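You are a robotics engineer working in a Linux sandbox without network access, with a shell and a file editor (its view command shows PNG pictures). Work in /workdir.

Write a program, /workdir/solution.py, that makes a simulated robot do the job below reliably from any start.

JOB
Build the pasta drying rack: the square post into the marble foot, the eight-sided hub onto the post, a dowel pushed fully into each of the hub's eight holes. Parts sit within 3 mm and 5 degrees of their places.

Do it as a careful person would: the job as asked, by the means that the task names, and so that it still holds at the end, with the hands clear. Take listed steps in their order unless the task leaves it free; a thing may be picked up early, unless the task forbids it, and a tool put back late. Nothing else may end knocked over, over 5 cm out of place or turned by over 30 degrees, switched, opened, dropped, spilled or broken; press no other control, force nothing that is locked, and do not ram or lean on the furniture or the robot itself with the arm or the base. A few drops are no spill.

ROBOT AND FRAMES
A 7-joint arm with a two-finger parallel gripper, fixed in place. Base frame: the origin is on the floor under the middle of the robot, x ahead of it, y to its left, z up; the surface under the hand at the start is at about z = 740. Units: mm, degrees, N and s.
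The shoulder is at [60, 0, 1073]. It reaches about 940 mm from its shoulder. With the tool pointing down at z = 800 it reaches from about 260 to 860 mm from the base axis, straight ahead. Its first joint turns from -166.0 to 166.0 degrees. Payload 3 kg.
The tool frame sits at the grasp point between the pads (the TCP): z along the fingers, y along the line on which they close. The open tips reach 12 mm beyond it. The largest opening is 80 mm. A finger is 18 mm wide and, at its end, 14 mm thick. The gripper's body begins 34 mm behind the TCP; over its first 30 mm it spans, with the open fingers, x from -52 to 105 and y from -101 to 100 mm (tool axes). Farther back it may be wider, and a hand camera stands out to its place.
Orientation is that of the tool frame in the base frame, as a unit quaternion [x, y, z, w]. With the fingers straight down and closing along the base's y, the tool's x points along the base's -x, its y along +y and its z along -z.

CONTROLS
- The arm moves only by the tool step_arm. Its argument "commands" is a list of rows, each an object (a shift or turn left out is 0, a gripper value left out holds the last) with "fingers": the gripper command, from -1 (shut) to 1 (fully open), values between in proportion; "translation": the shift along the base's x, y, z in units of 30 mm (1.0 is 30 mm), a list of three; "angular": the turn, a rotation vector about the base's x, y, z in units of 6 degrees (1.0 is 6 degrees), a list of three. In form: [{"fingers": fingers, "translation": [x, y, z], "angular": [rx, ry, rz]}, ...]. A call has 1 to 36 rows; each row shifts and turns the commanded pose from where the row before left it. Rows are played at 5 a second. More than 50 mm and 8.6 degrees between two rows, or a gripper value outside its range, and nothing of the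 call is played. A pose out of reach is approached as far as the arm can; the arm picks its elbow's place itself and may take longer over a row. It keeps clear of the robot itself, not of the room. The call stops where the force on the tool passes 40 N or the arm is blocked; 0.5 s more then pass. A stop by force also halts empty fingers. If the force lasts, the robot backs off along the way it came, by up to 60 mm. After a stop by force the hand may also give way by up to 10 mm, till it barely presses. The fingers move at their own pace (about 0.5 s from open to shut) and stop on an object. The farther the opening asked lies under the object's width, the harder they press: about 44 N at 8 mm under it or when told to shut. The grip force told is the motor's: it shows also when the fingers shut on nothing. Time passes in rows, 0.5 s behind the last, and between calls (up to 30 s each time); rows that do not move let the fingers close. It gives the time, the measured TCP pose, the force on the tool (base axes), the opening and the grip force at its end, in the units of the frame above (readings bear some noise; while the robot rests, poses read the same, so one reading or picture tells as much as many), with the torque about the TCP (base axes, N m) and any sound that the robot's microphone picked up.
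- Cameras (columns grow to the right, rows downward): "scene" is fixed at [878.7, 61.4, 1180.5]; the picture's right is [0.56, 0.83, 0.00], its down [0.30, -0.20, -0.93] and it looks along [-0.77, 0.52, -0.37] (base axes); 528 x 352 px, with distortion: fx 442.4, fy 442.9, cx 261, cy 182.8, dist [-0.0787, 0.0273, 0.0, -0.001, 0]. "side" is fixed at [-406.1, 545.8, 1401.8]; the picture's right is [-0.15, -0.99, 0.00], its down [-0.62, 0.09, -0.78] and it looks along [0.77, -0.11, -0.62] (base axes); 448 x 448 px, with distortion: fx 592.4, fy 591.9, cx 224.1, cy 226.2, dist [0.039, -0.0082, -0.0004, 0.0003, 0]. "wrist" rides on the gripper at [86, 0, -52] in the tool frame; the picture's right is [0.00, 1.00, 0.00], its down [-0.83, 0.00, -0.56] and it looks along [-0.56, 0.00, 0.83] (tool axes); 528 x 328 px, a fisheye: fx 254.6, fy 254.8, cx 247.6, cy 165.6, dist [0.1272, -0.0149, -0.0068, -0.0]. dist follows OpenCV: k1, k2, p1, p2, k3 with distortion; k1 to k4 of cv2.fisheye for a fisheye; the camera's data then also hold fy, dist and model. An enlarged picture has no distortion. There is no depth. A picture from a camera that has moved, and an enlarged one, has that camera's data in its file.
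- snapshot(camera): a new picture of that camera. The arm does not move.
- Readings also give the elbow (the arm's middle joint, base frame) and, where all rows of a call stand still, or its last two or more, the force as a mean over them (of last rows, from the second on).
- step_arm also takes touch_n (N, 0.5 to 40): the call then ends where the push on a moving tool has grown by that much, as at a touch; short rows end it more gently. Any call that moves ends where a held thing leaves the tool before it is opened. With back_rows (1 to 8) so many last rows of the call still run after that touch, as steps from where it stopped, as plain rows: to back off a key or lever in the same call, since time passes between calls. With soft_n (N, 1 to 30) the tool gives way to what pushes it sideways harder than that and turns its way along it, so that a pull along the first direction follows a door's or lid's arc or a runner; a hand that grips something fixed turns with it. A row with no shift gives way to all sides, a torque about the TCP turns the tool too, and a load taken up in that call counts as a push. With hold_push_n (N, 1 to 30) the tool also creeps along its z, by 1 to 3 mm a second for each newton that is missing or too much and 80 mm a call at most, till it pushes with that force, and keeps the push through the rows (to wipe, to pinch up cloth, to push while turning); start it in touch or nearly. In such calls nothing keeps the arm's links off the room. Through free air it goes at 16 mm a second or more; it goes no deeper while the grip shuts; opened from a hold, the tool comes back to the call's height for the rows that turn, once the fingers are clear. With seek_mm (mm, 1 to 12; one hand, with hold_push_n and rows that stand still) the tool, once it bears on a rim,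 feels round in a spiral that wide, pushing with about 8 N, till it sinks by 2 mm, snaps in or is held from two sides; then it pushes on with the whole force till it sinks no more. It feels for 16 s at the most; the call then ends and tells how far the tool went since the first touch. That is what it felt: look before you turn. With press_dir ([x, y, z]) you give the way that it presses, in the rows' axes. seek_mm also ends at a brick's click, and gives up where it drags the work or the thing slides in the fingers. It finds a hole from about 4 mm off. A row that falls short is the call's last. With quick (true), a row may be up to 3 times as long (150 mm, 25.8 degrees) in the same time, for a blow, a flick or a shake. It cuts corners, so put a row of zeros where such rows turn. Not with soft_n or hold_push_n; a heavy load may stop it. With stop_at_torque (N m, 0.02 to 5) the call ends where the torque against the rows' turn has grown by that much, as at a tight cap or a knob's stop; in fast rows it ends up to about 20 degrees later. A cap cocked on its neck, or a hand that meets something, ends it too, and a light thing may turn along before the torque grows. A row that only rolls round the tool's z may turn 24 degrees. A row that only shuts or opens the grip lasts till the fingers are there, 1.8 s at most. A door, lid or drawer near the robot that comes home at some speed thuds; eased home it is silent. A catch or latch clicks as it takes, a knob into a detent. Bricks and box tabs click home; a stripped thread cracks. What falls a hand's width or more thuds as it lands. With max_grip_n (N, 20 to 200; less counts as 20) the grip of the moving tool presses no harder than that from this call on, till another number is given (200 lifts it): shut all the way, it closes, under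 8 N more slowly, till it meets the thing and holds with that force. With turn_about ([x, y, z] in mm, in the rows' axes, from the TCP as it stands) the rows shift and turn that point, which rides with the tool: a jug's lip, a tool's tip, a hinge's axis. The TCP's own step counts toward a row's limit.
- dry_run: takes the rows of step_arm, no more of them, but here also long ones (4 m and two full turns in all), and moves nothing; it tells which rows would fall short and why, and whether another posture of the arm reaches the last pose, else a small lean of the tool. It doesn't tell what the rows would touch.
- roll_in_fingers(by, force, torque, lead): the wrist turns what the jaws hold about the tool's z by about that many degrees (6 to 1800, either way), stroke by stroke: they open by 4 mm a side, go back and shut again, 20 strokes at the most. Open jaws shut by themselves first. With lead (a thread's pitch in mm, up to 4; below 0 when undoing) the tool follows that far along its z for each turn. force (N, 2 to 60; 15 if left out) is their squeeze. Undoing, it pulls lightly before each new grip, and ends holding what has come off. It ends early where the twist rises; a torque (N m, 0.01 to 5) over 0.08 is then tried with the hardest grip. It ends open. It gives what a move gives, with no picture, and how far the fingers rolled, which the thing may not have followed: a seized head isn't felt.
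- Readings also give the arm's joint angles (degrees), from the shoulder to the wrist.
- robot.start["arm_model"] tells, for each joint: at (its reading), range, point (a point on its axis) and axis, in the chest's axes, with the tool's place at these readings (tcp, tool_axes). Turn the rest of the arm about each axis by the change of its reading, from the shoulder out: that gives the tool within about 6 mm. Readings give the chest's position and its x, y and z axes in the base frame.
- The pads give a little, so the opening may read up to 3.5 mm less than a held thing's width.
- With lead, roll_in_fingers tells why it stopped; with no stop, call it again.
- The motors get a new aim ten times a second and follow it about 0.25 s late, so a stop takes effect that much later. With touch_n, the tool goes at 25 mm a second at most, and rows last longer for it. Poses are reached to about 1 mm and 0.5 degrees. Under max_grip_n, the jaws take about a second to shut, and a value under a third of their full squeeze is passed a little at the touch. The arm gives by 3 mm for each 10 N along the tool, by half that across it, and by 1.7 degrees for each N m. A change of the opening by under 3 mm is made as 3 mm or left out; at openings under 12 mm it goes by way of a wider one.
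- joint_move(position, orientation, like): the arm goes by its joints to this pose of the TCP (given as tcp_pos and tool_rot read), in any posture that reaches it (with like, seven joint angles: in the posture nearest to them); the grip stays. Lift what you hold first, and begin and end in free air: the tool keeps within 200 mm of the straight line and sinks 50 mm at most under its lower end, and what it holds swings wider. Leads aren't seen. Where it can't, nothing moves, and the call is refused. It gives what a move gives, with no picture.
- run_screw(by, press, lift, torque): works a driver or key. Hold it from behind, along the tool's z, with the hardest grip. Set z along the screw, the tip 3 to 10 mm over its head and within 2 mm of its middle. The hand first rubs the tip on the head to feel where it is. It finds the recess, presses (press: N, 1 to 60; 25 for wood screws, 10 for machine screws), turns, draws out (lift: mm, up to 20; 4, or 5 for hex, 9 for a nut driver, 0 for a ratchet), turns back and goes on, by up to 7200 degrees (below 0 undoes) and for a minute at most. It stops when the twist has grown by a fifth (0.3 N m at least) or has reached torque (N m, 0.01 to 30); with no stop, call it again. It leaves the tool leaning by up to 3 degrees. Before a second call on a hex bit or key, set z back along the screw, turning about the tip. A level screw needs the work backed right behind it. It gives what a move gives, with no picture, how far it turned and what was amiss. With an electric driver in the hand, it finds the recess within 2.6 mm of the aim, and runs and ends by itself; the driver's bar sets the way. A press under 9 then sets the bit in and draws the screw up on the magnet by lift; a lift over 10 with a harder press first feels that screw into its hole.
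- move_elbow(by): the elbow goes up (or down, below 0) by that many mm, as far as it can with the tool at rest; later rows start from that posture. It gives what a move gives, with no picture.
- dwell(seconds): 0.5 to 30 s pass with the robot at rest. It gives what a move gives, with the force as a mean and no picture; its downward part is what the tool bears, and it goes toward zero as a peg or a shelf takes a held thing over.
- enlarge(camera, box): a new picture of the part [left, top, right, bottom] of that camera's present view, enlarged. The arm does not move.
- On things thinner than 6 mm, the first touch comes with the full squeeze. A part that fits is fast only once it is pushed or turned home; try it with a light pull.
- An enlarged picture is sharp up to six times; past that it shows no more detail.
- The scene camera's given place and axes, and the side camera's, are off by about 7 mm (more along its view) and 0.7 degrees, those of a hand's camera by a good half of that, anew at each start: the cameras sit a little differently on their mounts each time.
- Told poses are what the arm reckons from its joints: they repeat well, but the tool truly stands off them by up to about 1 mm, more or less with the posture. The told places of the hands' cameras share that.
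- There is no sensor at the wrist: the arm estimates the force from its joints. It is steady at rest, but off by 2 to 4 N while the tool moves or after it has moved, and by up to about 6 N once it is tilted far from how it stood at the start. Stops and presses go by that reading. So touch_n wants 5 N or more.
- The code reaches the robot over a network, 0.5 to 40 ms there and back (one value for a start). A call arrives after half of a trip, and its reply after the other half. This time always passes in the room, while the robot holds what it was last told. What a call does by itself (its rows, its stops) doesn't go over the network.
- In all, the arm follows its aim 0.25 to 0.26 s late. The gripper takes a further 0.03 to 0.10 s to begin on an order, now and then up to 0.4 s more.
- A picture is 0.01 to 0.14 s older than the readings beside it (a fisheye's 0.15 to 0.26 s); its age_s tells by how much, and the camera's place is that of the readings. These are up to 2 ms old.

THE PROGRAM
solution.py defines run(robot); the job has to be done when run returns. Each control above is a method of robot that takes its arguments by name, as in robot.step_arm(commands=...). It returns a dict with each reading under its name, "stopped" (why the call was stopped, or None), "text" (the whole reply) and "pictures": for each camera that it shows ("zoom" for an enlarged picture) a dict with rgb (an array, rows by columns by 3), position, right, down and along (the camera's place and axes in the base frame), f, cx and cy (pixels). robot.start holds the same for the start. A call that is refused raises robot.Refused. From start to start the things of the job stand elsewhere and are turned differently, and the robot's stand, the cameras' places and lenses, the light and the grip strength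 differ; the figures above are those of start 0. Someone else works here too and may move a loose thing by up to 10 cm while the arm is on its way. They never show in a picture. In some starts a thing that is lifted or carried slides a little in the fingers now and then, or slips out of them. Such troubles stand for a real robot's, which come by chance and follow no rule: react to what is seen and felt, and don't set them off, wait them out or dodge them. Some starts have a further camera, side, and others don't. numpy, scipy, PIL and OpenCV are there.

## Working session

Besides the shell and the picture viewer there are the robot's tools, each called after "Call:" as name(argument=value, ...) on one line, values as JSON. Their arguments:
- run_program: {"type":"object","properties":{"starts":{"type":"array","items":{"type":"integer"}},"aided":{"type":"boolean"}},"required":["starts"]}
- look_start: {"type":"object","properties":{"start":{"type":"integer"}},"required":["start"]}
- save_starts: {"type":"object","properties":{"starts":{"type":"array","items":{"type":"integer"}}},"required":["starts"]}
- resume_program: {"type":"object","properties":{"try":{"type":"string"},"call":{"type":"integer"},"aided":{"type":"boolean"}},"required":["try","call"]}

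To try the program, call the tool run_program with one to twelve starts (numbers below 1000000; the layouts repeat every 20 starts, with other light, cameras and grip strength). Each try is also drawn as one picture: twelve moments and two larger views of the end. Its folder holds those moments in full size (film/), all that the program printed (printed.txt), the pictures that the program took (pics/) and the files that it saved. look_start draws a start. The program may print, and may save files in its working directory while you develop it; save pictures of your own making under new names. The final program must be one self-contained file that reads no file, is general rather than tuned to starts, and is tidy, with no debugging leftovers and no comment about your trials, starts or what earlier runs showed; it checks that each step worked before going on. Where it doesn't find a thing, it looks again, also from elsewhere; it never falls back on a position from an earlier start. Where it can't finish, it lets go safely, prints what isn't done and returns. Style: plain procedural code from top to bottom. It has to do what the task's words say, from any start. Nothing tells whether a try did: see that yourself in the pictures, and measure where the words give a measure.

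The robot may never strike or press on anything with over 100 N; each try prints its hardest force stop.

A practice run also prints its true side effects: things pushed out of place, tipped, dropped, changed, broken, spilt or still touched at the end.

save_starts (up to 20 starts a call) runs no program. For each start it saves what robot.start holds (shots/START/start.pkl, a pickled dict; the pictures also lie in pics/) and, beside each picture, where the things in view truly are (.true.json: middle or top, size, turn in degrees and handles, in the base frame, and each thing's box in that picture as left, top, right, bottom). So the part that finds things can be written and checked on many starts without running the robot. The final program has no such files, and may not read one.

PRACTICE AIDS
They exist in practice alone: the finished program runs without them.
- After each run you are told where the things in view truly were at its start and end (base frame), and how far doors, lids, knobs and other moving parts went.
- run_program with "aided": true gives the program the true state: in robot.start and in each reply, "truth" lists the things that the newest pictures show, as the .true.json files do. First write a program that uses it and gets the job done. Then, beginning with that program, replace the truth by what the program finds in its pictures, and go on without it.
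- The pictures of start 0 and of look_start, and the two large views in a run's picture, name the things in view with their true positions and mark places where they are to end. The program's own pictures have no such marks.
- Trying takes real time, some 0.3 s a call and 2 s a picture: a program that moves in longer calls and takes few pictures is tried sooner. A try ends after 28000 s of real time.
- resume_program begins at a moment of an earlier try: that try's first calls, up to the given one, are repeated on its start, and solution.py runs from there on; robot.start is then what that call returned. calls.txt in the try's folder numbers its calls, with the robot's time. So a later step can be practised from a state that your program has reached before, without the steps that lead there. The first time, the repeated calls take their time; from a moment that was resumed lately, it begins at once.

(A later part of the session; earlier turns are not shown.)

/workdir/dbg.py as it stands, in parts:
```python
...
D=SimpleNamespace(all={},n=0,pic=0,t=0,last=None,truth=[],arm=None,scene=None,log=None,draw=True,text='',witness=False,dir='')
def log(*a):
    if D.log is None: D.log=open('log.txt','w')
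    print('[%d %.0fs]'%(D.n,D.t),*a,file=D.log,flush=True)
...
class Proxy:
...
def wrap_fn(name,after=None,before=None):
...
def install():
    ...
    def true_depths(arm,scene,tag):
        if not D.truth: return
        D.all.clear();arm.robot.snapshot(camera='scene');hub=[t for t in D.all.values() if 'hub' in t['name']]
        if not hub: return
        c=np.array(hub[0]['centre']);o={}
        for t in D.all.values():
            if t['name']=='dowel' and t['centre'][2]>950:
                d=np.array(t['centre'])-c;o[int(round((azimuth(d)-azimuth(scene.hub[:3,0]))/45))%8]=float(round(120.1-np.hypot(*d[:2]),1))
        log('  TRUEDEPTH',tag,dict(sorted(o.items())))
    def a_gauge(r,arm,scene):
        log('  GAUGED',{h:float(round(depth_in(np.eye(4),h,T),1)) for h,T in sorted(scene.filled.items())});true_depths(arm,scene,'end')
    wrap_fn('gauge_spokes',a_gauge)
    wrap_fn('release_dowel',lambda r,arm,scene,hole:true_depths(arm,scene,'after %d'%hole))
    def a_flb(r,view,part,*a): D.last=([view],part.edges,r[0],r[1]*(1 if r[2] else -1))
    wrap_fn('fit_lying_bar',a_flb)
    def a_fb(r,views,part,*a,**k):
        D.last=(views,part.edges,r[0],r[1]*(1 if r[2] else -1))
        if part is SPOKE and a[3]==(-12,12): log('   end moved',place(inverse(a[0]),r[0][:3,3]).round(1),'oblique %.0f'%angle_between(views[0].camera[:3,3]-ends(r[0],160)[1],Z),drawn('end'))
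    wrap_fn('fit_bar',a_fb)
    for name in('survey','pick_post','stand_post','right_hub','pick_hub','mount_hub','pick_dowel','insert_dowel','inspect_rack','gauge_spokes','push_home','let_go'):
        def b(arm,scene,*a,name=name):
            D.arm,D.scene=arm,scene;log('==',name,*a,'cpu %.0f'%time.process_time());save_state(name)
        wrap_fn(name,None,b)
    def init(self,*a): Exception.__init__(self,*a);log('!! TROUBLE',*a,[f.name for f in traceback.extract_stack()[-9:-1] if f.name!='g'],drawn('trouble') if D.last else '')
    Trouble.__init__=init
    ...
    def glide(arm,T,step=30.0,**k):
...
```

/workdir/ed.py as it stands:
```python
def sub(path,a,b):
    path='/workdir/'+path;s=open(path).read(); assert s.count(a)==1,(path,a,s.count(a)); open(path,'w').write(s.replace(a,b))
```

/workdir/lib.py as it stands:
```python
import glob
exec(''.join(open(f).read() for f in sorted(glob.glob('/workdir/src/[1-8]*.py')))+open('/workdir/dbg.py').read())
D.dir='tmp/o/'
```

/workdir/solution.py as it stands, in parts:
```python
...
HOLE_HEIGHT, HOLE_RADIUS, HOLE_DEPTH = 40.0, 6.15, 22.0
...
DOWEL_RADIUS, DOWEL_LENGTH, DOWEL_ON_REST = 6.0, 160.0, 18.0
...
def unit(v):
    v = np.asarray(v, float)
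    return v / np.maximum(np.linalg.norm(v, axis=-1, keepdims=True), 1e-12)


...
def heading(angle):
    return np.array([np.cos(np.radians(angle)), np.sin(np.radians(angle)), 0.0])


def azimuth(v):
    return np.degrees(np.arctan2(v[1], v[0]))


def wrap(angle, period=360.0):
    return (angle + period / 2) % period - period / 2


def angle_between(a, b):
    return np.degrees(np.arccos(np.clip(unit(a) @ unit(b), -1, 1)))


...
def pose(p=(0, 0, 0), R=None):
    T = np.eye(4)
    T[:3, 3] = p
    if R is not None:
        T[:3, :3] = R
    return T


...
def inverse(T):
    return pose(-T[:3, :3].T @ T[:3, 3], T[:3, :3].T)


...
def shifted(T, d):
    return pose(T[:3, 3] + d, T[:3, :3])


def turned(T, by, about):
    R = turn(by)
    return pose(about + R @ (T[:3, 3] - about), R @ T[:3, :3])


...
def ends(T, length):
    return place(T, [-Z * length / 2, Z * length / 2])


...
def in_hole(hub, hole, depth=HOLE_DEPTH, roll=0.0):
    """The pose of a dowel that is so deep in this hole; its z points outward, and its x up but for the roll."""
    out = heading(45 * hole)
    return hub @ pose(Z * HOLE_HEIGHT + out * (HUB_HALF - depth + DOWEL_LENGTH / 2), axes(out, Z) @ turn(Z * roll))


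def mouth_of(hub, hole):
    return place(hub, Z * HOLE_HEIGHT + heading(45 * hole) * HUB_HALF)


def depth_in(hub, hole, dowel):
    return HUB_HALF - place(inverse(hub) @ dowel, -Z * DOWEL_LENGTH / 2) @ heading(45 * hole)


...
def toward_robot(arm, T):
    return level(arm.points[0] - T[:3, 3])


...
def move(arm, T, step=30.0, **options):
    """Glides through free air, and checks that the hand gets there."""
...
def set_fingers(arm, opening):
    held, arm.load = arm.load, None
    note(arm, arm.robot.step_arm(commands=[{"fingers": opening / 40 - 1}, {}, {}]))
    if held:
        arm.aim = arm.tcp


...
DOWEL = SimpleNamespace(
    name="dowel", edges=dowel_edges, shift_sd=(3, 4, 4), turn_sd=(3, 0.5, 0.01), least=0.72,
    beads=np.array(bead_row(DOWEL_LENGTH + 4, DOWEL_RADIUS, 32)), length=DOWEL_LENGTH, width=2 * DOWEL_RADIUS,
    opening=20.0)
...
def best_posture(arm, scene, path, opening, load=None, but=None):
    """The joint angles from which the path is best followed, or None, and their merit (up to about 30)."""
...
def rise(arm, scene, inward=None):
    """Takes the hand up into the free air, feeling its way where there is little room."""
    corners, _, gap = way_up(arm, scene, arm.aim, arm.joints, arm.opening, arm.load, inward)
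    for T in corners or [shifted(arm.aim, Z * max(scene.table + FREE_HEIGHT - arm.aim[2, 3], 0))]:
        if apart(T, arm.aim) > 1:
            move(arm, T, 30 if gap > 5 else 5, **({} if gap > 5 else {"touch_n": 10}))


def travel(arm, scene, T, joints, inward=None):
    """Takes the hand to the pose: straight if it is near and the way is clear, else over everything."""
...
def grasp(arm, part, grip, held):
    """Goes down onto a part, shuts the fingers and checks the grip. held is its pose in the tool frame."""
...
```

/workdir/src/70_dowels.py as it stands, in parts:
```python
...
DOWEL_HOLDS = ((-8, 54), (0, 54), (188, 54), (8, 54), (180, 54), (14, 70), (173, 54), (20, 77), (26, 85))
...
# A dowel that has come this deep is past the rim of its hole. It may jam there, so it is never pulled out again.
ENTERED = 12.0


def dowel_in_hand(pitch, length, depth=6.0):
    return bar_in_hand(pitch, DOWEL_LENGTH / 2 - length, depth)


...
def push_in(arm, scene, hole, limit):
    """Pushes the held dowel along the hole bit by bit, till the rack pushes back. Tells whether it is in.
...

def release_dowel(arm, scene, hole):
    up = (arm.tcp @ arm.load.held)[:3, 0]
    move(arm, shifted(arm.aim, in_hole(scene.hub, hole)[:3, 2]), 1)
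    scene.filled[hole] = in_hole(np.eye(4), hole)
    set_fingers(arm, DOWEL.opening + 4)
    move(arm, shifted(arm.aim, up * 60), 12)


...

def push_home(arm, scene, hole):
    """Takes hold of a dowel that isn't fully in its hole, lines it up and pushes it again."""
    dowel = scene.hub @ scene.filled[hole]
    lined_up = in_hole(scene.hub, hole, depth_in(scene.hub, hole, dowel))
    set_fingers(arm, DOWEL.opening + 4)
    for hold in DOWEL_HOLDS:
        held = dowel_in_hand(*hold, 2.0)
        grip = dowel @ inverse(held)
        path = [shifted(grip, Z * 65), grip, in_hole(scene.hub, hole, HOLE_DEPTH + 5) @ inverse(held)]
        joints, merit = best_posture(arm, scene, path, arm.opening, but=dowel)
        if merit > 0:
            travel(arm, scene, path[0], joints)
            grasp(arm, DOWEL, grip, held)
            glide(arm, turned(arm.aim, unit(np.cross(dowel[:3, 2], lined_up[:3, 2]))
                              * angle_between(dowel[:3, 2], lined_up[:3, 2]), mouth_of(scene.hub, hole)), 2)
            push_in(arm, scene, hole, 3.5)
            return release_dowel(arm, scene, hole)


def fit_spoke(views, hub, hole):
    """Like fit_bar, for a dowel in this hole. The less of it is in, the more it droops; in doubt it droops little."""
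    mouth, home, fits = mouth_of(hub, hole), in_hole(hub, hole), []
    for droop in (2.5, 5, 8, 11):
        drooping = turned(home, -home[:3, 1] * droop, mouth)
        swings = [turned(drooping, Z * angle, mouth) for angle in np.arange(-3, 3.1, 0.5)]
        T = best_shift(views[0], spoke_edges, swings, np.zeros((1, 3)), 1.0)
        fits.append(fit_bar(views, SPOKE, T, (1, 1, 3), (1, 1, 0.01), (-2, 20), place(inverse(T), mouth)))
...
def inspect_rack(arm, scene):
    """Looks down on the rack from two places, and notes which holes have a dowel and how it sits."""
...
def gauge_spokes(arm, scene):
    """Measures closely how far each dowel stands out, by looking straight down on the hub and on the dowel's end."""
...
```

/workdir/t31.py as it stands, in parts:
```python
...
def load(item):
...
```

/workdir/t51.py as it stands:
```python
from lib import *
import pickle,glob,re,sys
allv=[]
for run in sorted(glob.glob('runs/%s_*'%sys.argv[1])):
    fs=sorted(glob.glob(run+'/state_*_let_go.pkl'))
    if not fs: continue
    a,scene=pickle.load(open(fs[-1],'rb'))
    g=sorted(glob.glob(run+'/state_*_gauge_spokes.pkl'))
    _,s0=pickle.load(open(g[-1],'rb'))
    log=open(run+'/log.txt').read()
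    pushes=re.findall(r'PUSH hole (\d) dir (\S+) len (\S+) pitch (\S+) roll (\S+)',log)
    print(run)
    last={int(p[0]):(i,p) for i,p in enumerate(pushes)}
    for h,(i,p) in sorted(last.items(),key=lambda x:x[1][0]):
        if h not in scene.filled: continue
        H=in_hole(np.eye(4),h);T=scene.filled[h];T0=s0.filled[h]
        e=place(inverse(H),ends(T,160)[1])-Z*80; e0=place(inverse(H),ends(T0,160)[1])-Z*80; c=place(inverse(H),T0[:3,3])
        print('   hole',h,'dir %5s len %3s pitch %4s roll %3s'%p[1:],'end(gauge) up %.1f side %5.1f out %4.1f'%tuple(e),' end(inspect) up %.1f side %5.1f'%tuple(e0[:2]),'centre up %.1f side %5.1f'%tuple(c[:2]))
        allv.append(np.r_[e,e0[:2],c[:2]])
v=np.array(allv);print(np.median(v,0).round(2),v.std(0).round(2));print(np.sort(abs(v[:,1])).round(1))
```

```bash
cd /workdir; for r in 101 96 100 103; do echo == $r; grep "PUSH\|mount \|push_home\|GAUGED" runs/039_start$r/log.txt | cut -c1-260; done
```

```text
== 101
[27 45s]   mount [-1.7   0.16  4.31] [-0.36 -0.04  0.06] foot [454.7 577.3 740.6] z[0.0, 0.0, 1.0] x42.7 misfit 0.53 
[179 255s]   PUSH hole 2 dir 77 len 54 pitch -7 roll 0 from [ 0.9 -0.1  2.5] f0 -1.2 1:-0.3 4:0.2 7:0.1 10:0.7 12:1.0 16:0.8 18:0.9 22:0.4 25:0.6 26:3.7 27:6.0 -> True q [ 61.  35.   2.  77.  -9.  70. 114.]
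[220 326s]   PUSH hole 1 dir 32 len 54 pitch 180 roll -13 from [1.2 0.5 2. ] f0 -3.0 1:0.7 4:1.1 7:1.6 10:1.4 13:2.5 16:2.9 19:4.0 22:4.1 25:4.5 27:7.1 -> True q [ 58.  39.   3.  74. -15.  63. -21.]
[261 396s]   PUSH hole 3 dir 122 len 54 pitch -7 roll -1 from [0.4 0.1 1.7] f0 -1.2 1:0.0 4:0.2 7:0.7 10:1.2 12:0.6 16:0.5 19:1.3 22:2.1 24:1.8 26:5.3 -> True q [ 60.  23.   3.  98. -10.  58.  71.]
[296 456s]   PUSH hole 0 dir -13 len 53 pitch 9 roll -11 from [0.3 0.4 2.4] f0 1.2 1:-1.7 3:-1.9 5:3.3 8:5.1 -> False q [  52.   41.    1.   71.   10.   58. -174.]
[318 489s]   PUSH hole 0 dir -13 len 53 pitch 9 roll -10 from [3.2 0.8 2.5] f0 -1.1 1:0.4 3:4.2 7:2.6 10:1.5 12:1.7 16:2.7 18:3.5 21:2.5 24:6.6 26:6.8 -> True q [  53.   36.    1.   79.   10.   54. -174.]
[359 556s]   PUSH hole 4 dir 167 len 54 pitch -7 roll -1 from [ 1.5 -0.2  2.3] f0 1.6 0:-0.2 4:-1.5 6:-1.4 10:-0.6 12:-0.5 15:-1.1 18:-1.2 22:-1.5 24:-0.9 26:4.1 -> True q [ 56.  15.   2. 109.  -5.  49.  18.]
[398 618s]   PUSH hole 7 dir -58 len 54 pitch -8 roll -11 from [ 1.1 -0.3  1.8] f0 0.2 1:0.1 4:0.4 7:0.1 10:0.4 13:1.0 16:0.6 19:0.8 22:2.5 23:5.1 26:6.0 -> True q [  45.   35.    5.   79.   10.   62. -134.]
[439 683s]   PUSH hole 6 dir -103 len 54 pitch -8 roll 0 from [ 1.  -0.2  1.8] f0 2.2 1:0.6 4:0.7 7:0.4 9:1.5 13:1.2 16:1.4 19:1.0 22:0.4 23:3.0 25:5.3 -> True q [ 49.  27.  -0.  90.   7.  63. -87.]
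[480 747s]   PUSH hole 5 dir -148 len 54 pitch -7 roll 0 from [1.4 0.1 1.5] f0 1.8 2:-0.2 4:-0.1 7:0.8 10:1.8 13:1.1 17:0.5 19:0.8 22:1.0 25:1.5 26:6.3 -> True q [ 52.  17.  -0. 106.   6.  51. -40.]
[525 789s]   GAUGED {0: 21.8, 1: 21.9, 2: 22.2, 3: 23.3, 4: 21.9, 5: 21.7, 6: 15.6, 7: 21.7}
[525 789s] == push_home 6 cpu 29
[541 817s]   PUSH hole 6 dir -103 len 55 pitch -8 roll 0 from [ -0.8   0.1 -16.7] f0 1.0 19:3.2 20:6.4 22:5.8 25:6.4 29:7.1 31:7.8 -> True q [ 48.  28.   0.  90.  10.  62. -89.]
[586 857s]   GAUGED {0: 21.8, 1: 21.4, 2: 21.4, 3: 21.5, 4: 21.4, 5: 21.6, 6: 22.0, 7: 21.6}
== 96
[24 34s]   mount [-2.02  1.07  6.82] [-0.28  0.19 -0.23] foot [258.8 594.5 740.6] z[0.0, 0.0, 1.0] x65.2 misfit 0.38 
[157 240s]   PUSH hole 2 dir 83 len 54 pitch -7 roll -12 from [ 0.9 -0.1  1.5] f0 -0.5 1:0.9 4:1.6 7:1.5 11:2.7 13:3.4 17:2.7 20:2.7 22:3.2 24:5.4 25:7.8 -> True q [ 76.  28.   4.  87.  -6.  79. 105.]
[199 309s]   PUSH hole 1 dir 39 len 56 pitch -172 roll -1 from [ 0.7 -0.4  1.8] f0 0.5 1:-0.0 4:0.2 7:-0.1 10:-0.5 12:0.7 15:0.8 17:0.6 21:-0.1 23:1.0 26:2.4 28:6.4 -> True q [ 72.  31.   6.  84.  -8.  72. -30.]
[239 374s]   PUSH hole 0 dir -6 len 55 pitch -7 roll 1 from [ 0.3 -0.2  1.8] f0 -1.3 1:0.8 4:0.6 7:2.2 10:2.6 13:2.2 16:1.0 19:1.8 23:1.0 25:2.0 27:7.0 -> True q [  71.   33.    0.   80.   -1.   73. -174.]
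[280 444s]   PUSH hole 3 dir 128 len 54 pitch -6 roll -1 from [ 0.7 -0.1  2.2] f0 0.0 1:0.7 3:0.1 6:0.5 9:1.5 12:1.2 15:1.3 17:1.0 20:1.7 24:2.2 25:5.8 -> True q [ 73.  10.   5. 117.  -9.  52.  64.]
[312 498s]   PUSH hole 7 dir -51 len 54 pitch -7 roll 2 from [ 0.8 -0.4  1.7] f0 -0.8 1:0.6 4:3.2 5:5.6 -> False q [  63.   31.    2.   82.    2.   72. -136.]
[328 523s]   PUSH hole 7 dir -51 len 54 pitch -7 roll 1 from [3.7 0.1 1.9] f0 0.7 1:0.7 3:1.6 5:4.0 8:4.3 -> False q [  62.   31.    4.   83.    2.   72. -135.]
[354 558s]   PUSH hole 7 dir -51 len 54 pitch -2 roll 1 from [2.5 1.7 1.6] f0 0.6 1:-1.0 4:0.9 6:3.8 11:1.9 13:1.7 16:1.1 19:1.4 21:1.3 24:1.8 26:4.3 29:5.2 32:6.1 -> True q [  65.   25.    3.   93.   -1.   64. -132.]
[394 622s]   PUSH hole 6 dir -96 len 55 pitch -6 roll 1 from [1.6 0.1 1.9] f0 1.1 1:0.3 4:0.8 7:-0.2 11:-0.5 13:-0.5 17:-1.2 19:-1.1 22:-0.8 24:0.8 26:4.2 -> True q [ 64.  17.   1. 105.   6.  59. -95.]
[435 688s]   PUSH hole 4 dir 174 len 55 pitch -6 roll 0 from [ 1.1 -0.1  1.8] f0 1.1 2:0.9 4:0.9 7:0.1 10:0.5 13:0.2 16:-0.3 19:1.2 22:0.3 24:4.8 26:7.3 -> True q [ 66.   4.   6. 125.  -1.  46.   7.]
[475 753s]   PUSH hole 5 dir -141 len 54 pitch -8 roll 0 from [ 1.  -0.6  2.3] f0 0.4 1:0.0 4:-0.1 7:0.7 10:1.7 12:2.5 16:2.1 19:2.4 21:2.5 25:3.2 26:6.8 -> True q [ 62.   7.   4. 121.   6.  47. -49.]
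[520 792s]   GAUGED {0: 21.7, 1: 21.6, 2: 22.9, 3: 21.4, 4: 21.9, 5: 21.9, 6: 21.9, 7: 21.9}
== 100
[24 34s]   mount [3.94 1.59 7.04] [-0.11  0.03  0.18] foot [234.8 616.1 740. ] z[0.0, 0.0, 1.0] x50.2 misfit 0.48 
[173 248s]   PUSH hole 2 dir 65 len 54 pitch -172 roll -0 from [0.9 0.6 1.3] f0 0.0 1:0.1 4:0.1 7:0.6 9:-0.2 12:0.6 15:0.8 19:1.1 21:1.3 25:1.0 26:4.1 28:6.6 -> True q [ 78.  27.   4.  90.  -9.  68. -54.]
[213 315s]   PUSH hole 1 dir 21 len 54 pitch -8 roll 13 from [1.1 0.1 1.6] f0 -1.1 1:-0.2 4:0.2 7:0.3 10:0.4 13:0.2 16:0.3 19:0.6 21:0.7 25:1.6 26:6.2 -> True q [  78.   34.    2.   79.  -16.   73. -189.]
[257 387s]   PUSH hole 3 dir 111 len 54 pitch -5 roll -1 from [1.  0.4 2.3] f0 -0.3 2:0.1 4:0.8 7:2.1 10:1.5 13:1.0 16:0.9 18:1.0 22:1.4 25:1.7 27:4.9 28:7.5 -> True q [ 76.  16.   6. 108.  -9.  56.  81.]
[299 454s]   PUSH hole 0 dir -24 len 54 pitch -4 roll -10 from [0.1 0.5 2.2] f0 -0.2 0:0.4 4:0.2 7:0.1 10:0.3 13:0.3 17:0.9 20:0.3 22:0.0 25:1.7 27:5.1 -> True q [  66.   31.    4.   85.   10.   65. -165.]
[331 509s]   PUSH hole 7 dir -68 len 55 pitch -8 roll 1 from [1.2 0.2 2.3] f0 -1.1 1:0.4 4:2.7 5:5.5 -> False q [  66.   29.   -0.   87.    6.   69. -122.]
[346 531s]   PUSH hole 7 dir -69 len 54 pitch -8 roll 1 from [2.9 0.1 1.6] f0 -1.1 1:0.4 3:2.4 5:4.9 -> False q [  66.   28.    0.   87.    5.   69. -121.]
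[370 565s]   PUSH hole 7 dir -69 len 54 pitch -8 roll 1 from [1.8 1.  2.2] f0 0.0 1:0.3 4:1.1 5:3.5 10:0.7 12:0.6 15:1.5 19:1.3 21:1.1 24:2.0 26:4.1 28:4.9 31:5.2 -> True q [  68.   26.    0.   91.    6.   67. -119.]
[411 630s]   PUSH hole 4 dir 156 len 54 pitch -6 roll -0 from [1.1 0.5 2. ] f0 0.2 1:0.7 4:0.7 7:0.8 10:0.8 13:0.2 16:1.2 20:1.2 23:0.6 25:4.6 28:6.1 -> True q [ 72.   8.   5. 119.  -4.  49.  29.]
[452 693s]   PUSH hole 6 dir -114 len 55 pitch -5 roll 0 from [0.8 0.5 2.5] f0 0.1 0:-0.3 4:-0.6 7:0.2 10:1.0 13:1.4 16:1.2 19:0.6 22:1.1 25:2.6 27:5.8 -> True q [ 73.  15.  -6. 109.   6.  56. -76.]
[492 759s]   PUSH hole 5 dir -159 len 54 pitch -8 roll 0 from [0.8 0.1 1.7] f0 0.6 1:1.0 5:0.7 8:0.2 10:0.8 13:0.9 16:0.5 19:0.7 22:0.4 25:1.2 27:5.2 -> True q [ 72.   6.  -1. 122.   5.  45. -27.]
[537 798s]   GAUGED {0: 22.1, 1: 21.8, 2: 21.7, 3: 21.4, 4: 21.9, 5: 21.8, 6: 21.9, 7: 21.5}
== 103
[21 30s]   mount [ 2.8  -7.12 -2.54] [-0.16 -0.07 -0.02] foot [259.4 627.1 740.2] z[0.0, 0.0, 1.0] x36.5 misfit 0.45 
[189 272s]   PUSH hole 2 dir 53 len 55 pitch -172 roll 0 from [1.5 0.  2.5] f0 2.0 1:-0.1 3:-0.4 7:0.5 10:-0.2 13:0.9 16:-1.8 19:-0.5 23:-0.9 25:-0.2 26:2.3 29:5.2 -> True q [ 76.  34.   2.  78.  -8.  73. -45.]
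[231 340s]   PUSH hole 3 dir 99 len 55 pitch -8 roll -0 from [0.8 0.4 1.9] f0 -0.6 1:-0.0 4:0.3 7:-0.1 10:0.5 13:2.1 16:1.5 19:0.1 23:-0.0 25:0.6 27:2.4 29:5.5 -> True q [ 75.  22.   5.  99. -12.  60.  95.]
[273 411s]   PUSH hole 1 dir 9 len 54 pitch 1 roll 1 from [1.  0.2 2.4] f0 1.3 1:0.3 4:0.7 6:1.3 10:1.3 13:2.0 15:1.6 18:1.3 22:0.8 25:0.8 27:5.4 29:7.4 -> True q [  73.   35.    0.   78.   -2.   66. -187.]
[313 477s]   PUSH hole 0 dir -36 len 55 pitch -8 roll -11 from [ 0.8 -0.1  1.6] f0 2.3 1:-0.4 4:-0.9 7:-0.8 10:-0.8 13:-0.6 16:0.2 19:-0.9 23:-0.7 23:2.3 26:5.1 -> True q [  66.   34.    0.   80.   14.   68. -156.]
[354 545s]   PUSH hole 4 dir 144 len 55 pitch -8 roll -1 from [1.4 0.4 2.1] f0 -1.9 1:0.0 4:-0.4 7:0.2 10:0.9 13:0.7 16:-0.1 18:-0.2 22:0.3 25:0.8 26:4.9 -> True q [ 76.  12.   2. 115.  -9.  49.  47.]
[393 607s]   PUSH hole 7 dir -81 len 54 pitch -8 roll 1 from [1.4 0.  2.2] f0 -0.7 1:0.8 4:1.4 7:0.4 10:1.4 14:0.3 17:-0.6 19:-0.2 22:-0.0 24:2.3 25:6.1 -> True q [  64.   26.    1.   91.    6.   66. -108.]
[479 717s]   PUSH hole 5 dir -171 len 55 pitch -8 roll -1 from [1.  0.3 1.5] f0 -2.1 1:0.0 4:0.5 7:-0.1 10:-0.0 13:1.2 16:0.7 19:0.7 23:-0.0 25:2.2 27:5.5 -> True q [ 71.   8.   1. 120.   1.  45. -10.]
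[519 779s]   PUSH hole 6 dir -126 len 55 pitch -8 roll 0 from [0.9 0.4 2. ] f0 -0.7 1:-0.6 4:-1.0 7:-1.3 10:-1.1 13:-0.2 16:-0.8 19:-0.9 22:-1.0 24:-0.4 26:4.1 -> True q [ 66.  14.  -1. 111.   8.  52. -65.]
[564 818s]   GAUGED {0: 21.9, 1: 21.8, 2: 22.3, 3: 22.0, 4: 21.6, 5: 21.4, 6: 21.5, 7: 21.8}
```

```bash
cd /workdir; for b in 033 034 037; do python3 t51.py $b > tmp/side_$b.txt; tail -3 tmp/side_$b.txt | cut -c1-600; awk '/^runs/{if(n)print n,s; n=$1; s=""} /hole/{for(i=1;i<=NF;i++) if($i=="side"){s=s" "$(i+1); break}} END{print n,s}' tmp/side_$b.txt; done; ls runs/039_start101/*end.jpg | tail -8
```

```text
 
 
   hole 7 dir   -73 len  54 pitch   -8 roll   1 end(gauge) up -7.9 side  -0.2 out  0.5  end(inspect) up -7.4 side  -1.6 centre up -4.1 side  -1.3
   hole 6 dir  -118 len  56 pitch  -10 roll   0 end(gauge) up -2.8 side  -1.4 out  0.4  end(inspect) up -3.6 side  -2.4 centre up -0.9 side  -1.4
   hole 5 dir  -163 len  54 pitch   -7 roll   0 end(gauge) up -5.3 side   0.7 out -0.0  end(inspect) up -5.6 side  -0.1 centre up -2.6 side  -0.1
runs/037_start77  0.4 0.5 -0.2 -3.1 1.0 -1.0 -0.4 -1.0
runs/037_start82  -0.1 -1.5 -2.2 0.5 -0.8 -0.7 -0.4 -0.4
runs/037_start83  -1.8 -0.1 -0.3 -0.1 -0.9 0.4 -0.3 1.0
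runs/037_start84  1.7 -1.0 0.3 -1.3 -0.5 0.0 -1.6 -0.2
runs/037_start85  3.2 0.4 0.3 -0.7 0.5 0.6 -0.2 -0.0
runs/037_start86  -2.0 -0.8 -0.9 -1.4 -0.7 -0.6 -0.6 0.1
runs/037_start87  -0.0 0.9 0.8 -0.2 1.5 -0.2 -1.4 0.7
runs/039_start101/d142_end.jpg
runs/039_start101/d143_end.jpg
runs/039_start101/d144_end.jpg
runs/039_start101/d145_end.jpg
runs/039_start101/d146_end.jpg
runs/039_start101/d147_end.jpg
runs/039_start101/d148_end.jpg
runs/039_start101/d149_end.jpgTraceback (most recent call last):
  File "/workdir/t51.py", line 9, in <module>
    _,s0=pickle.load(open(g[-1],'rb'))
                          ~^^^^
IndexError: list index out of range
Traceback (most recent call last):
  File "/workdir/t51.py", line 9, in <module>
    _,s0=pickle.load(open(g[-1],'rb'))
                          ~^^^^
IndexError: list index out of range
Traceback (most recent call last):
  File "/workdir/t51.py", line 9, in <module>
    _,s0=pickle.load(open(g[-1],'rb'))
                          ~^^^^
IndexError: list index out of range
```

```bash
cd /workdir; cat mk.sh; cat > tmp/e.py <<'E'
from ed import sub
sub('src/70_dowels.py','''ENTERED = 12.0
''','''ENTERED = 12.0

# By this angle a dowel that is fully in droops in the play of its hole.
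DROOP = 2.3
''')
sub('src/70_dowels.py','''def release_dowel(arm, scene, hole):
    up = (arm.tcp @ arm.load.held)[:3, 0]
    move(arm, shifted(arm.aim, in_hole(scene.hub, hole)[:3, 2]), 1)
    scene.filled[hole]''','''def release_dowel(arm, scene, hole, back=1.0):
    up = (arm.tcp @ arm.load.held)[:3, 0]
    move(arm, shifted(arm.aim, in_hole(scene.hub, hole)[:3, 2] * back), 1)
    scene.filled[hole]''')
sub('src/70_dowels.py','''def push_home(arm, scene, hole):
    """Takes hold of a dowel that isn't fully in its hole, lines it up and pushes it again."""
    dowel = scene.hub @ scene.filled[hole]
    lined_up = in_hole(scene.hub, hole, depth_in(scene.hub, hole, dowel))
    set_fingers(arm, DOWEL.opening + 4)
    for hold in DOWEL_HOLDS:
        held = dowel_in_hand(*hold, 2.0)
        grip = dowel @ inverse(held)
        path = [shifted(grip, Z * 65), grip, in_hole(scene.hub, hole, HOLE_DEPTH + 5) @ inverse(held)]
        joints, merit = best_posture(arm, scene, path, arm.opening, but=dowel)
        if merit > 0:
            travel(arm, scene, path[0], joints)
            grasp(arm, DOWEL, grip, held)
            glide(arm, turned(arm.aim, unit(np.cross(dowel[:3, 2], lined_up[:3, 2]))
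                              * angle_between(dowel[:3, 2], lined_up[:3, 2]), mouth_of(scene.hub, hole)), 2)
            push_in(arm, scene, hole, 3.5)
            return release_dowel(arm, scene, hole)


def fit_spoke(views, hub, hole):
    """Like fit_bar, for a dowel in this hole. The less of it is in, the more it droops; in doubt it droops little."""
    mouth, home, fits = mouth_of(hub, hole), in_hole(hub, hole), []
    for droop in (2.5, 5, 8, 11):
        drooping = turned(home, -home[:3, 1] * droop, mouth)
        swings = [turned(drooping, Z * angle, mouth) for angle in np.arange(-3, 3.1, 0.5)]
''','''def drooping(hub, hole, angle):
    home = in_hole(hub, hole)
    return turned(home, -home[:3, 1] * angle, mouth_of(hub, hole))


def grasp_spoke(arm, scene, hole, dowel):
    """Takes hold of the dowel in this hole as if it had the given pose. Tells whether the hand could get there."""
    set_fingers(arm, DOWEL.opening + 4)
    for hold in DOWEL_HOLDS:
        held = dowel_in_hand(*hold, 2.0)
        grip = dowel @ inverse(held)
        path = [shifted(grip, Z * 65), grip, in_hole(scene.hub, hole, HOLE_DEPTH + 5) @ inverse(held)]
        joints, merit = best_posture(arm, scene, path, arm.opening, but=scene.hub @ scene.filled[hole])
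        if merit > 0:
            travel(arm, scene, path[0], joints)
            grasp(arm, DOWEL, grip, held)
            return True
    return False


def push_home(arm, scene, hole):
    """Takes hold of a dowel that isn't fully in its hole, turns it to the hole's axis and pushes it again."""
    dowel, out = scene.hub @ scene.filled[hole], in_hole(scene.hub, hole)[:3, 2]
    if grasp_spoke(arm, scene, hole, dowel):
        by = unit(np.cross(dowel[:3, 2], out)) * angle_between(dowel[:3, 2], out)
        glide(arm, turned(arm.aim, by, mouth_of(scene.hub, hole)), 2)
        push_in(arm, scene, hole, 3.5)
        release_dowel(arm, scene, hole)


def line_up(arm, scene, hole):
    """Swings a dowel that points aside back to its line, by shutting the fingers on that line."""
    if grasp_spoke(arm, scene, hole, drooping(scene.hub, hole, DROOP)):
        release_dowel(arm, scene, hole, 0.0)


def fit_spoke(views, hub, hole):
    """Like fit_bar, for a dowel in this hole. The less of it is in, the more it droops; in doubt it droops little."""
    mouth, fits = mouth_of(hub, hole), []
    for droop in (DROOP, 5, 8, 11):
        swings = [turned(drooping(hub, hole, droop), Z * angle, mouth) for angle in np.arange(-3, 3.1, 0.5)]
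''')
s=open('src/70_dowels.py').read()
s+='''

def askew_holes(scene, tolerance):
    """The holes whose dowels have their outer end more than the tolerance (mm) to one side."""
    return [hole for hole, T in scene.filled.items()
            if abs(ends(T, DOWEL_LENGTH)[1] @ heading(45 * hole + 90)) > tolerance]
'''
open('src/70_dowels.py','w').write(s)
E
PYTHONPATH=$PYTHONPATH:. python3 tmp/e.py
cat > tmp/e2.py <<'E'
from ed import sub
sub('dbg.py','''for h,T in sorted(scene.filled.items())});true_depths(arm,scene,'end')''','''for h,T in sorted(scene.filled.items())});log('  SIDES',{h:float(round(ends(T,160)[1]@heading(45*h+90),1)) for h,T in sorted(scene.filled.items())});true_depths(arm,scene,'end')''')
sub('dbg.py','''wrap_fn('release_dowel',lambda r,arm,scene,hole:true_depths(arm,scene,'after %d'%hole))''','''pass''')
sub('dbg.py',"""'push_home','let_go'""","""'push_home','line_up','let_go'""")
sub('dbg.py','''        log('  TRUEDEPTH',tag,dict(sorted(o.items())))''','''        log('  TRUEDEPTH',tag,dict(sorted(o.items())))
        o={}
        for t in D.all.values():
            if t['name']=='dowel' and t['centre'][2]>950:
                d=np.array(t['centre'])-c;k=int(round((azimuth(d)-azimuth(scene.hub[:3,0]))/45))%8;o[k]=(float(round(d@scene.hub[:3,:3]@heading(45*k+90),1)),int(t['centre'][2]-998),t.get('tilt'))
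        log('  TRUESIDE',dict(sorted(o.items())),'hub yaw true',hub[0]['yaw'],'seen %.2f'%azimuth(scene.hub[:3,0]))''')
E
PYTHONPATH=$PYTHONPATH:. python3 tmp/e2.py
cat > expm.py <<'E'

# experiment: after the job, line up all eight dowels and gauge again
real_build=build
def build(arm,scene):
    real_build(arm,scene)
    if D.__dict__.get('lined'): return
    D.lined=True
    log('EXPERIMENT line up all')
    for hole in sorted(scene.filled):
        log('  dir %.0f'%wrap(azimuth(in_hole(scene.hub,hole)[:3,2])-azimuth(-toward_robot(arm,scene.hub))))
        line_up(arm,scene,hole)
    inspect_rack(arm,scene);gauge_spokes(arm,scene)
    log('EXPERIMENT line up askew',askew_holes(scene,1.8))
    for hole in askew_holes(scene,1.8): line_up(arm,scene,hole)
    rise(arm,scene)
    for _ in range(4): arm.robot.dwell(seconds=30)
    inspect_rack(arm,scene);gauge_spokes(arm,scene)
E
./mk.sh expm.py; python3 -m py_compile solution.py; tail -c 900 solution.py; sed -n '/^def build/,/^def let_go/p' src/80_run.py
```

```text
#!/bin/bash
cat src/[1-8]*.py dbg.py "$@" > solution.py; python3 -m py_compile solution.py
__.setdefault('fresh',True): D.fresh=False;vars(s).update(vars(scene))
            if skip[0]: skip[0]=False
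            else: real_survey(a,s)
        g['survey']=first_survey
    real_run(robot)

# experiment: after the job, line up all eight dowels and gauge again
real_build=build
def build(arm,scene):
    real_build(arm,scene)
    if D.__dict__.get('lined'): return
    D.lined=True
    log('EXPERIMENT line up all')
    for hole in sorted(scene.filled):
        log('  dir %.0f'%wrap(azimuth(in_hole(scene.hub,hole)[:3,2])-azimuth(-toward_robot(arm,scene.hub))))
        line_up(arm,scene,hole)
    inspect_rack(arm,scene);gauge_spokes(arm,scene)
    log('EXPERIMENT line up askew',askew_holes(scene,1.8))
    for hole in askew_holes(scene,1.8): line_up(arm,scene,hole)
    rise(arm,scene)
    for _ in range(4): arm.robot.dwell(seconds=30)
    inspect_rack(arm,scene);gauge_spokes(arm,scene)
def build(arm, scene):
    """Goes on with the job from where it stands."""
    if not scene.post_stands:
        if not arm.load:
            pick_post(arm, scene)
        stand_post(arm, scene)
    if not scene.hub_on:
        if not arm.load:
            if angle_between(scene.hub[:3, 2], Z) > 30:
                right_hub(arm, scene)
            pick_hub(arm, scene)
        mount_hub(arm, scene)
    while len(scene.filled) < 8:
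        if not arm.load and not scene.loose:
            raise Trouble("a dowel is missing")
        insert_dowel(arm, scene, None if arm.load else pick_dowel(arm, scene))
    for pushes_left in (2, 1, 0):
        inspect_rack(arm, scene)
        if len(scene.filled) < 8:
            raise Trouble("a dowel is out of its hole")
        gauge_spokes(arm, scene)
        if not short_holes(scene, 1.5) or not pushes_left:
            return
        for hole in short_holes(scene, 1.5):
            push_home(arm, scene, hole)


def let_go(arm, scene):
```

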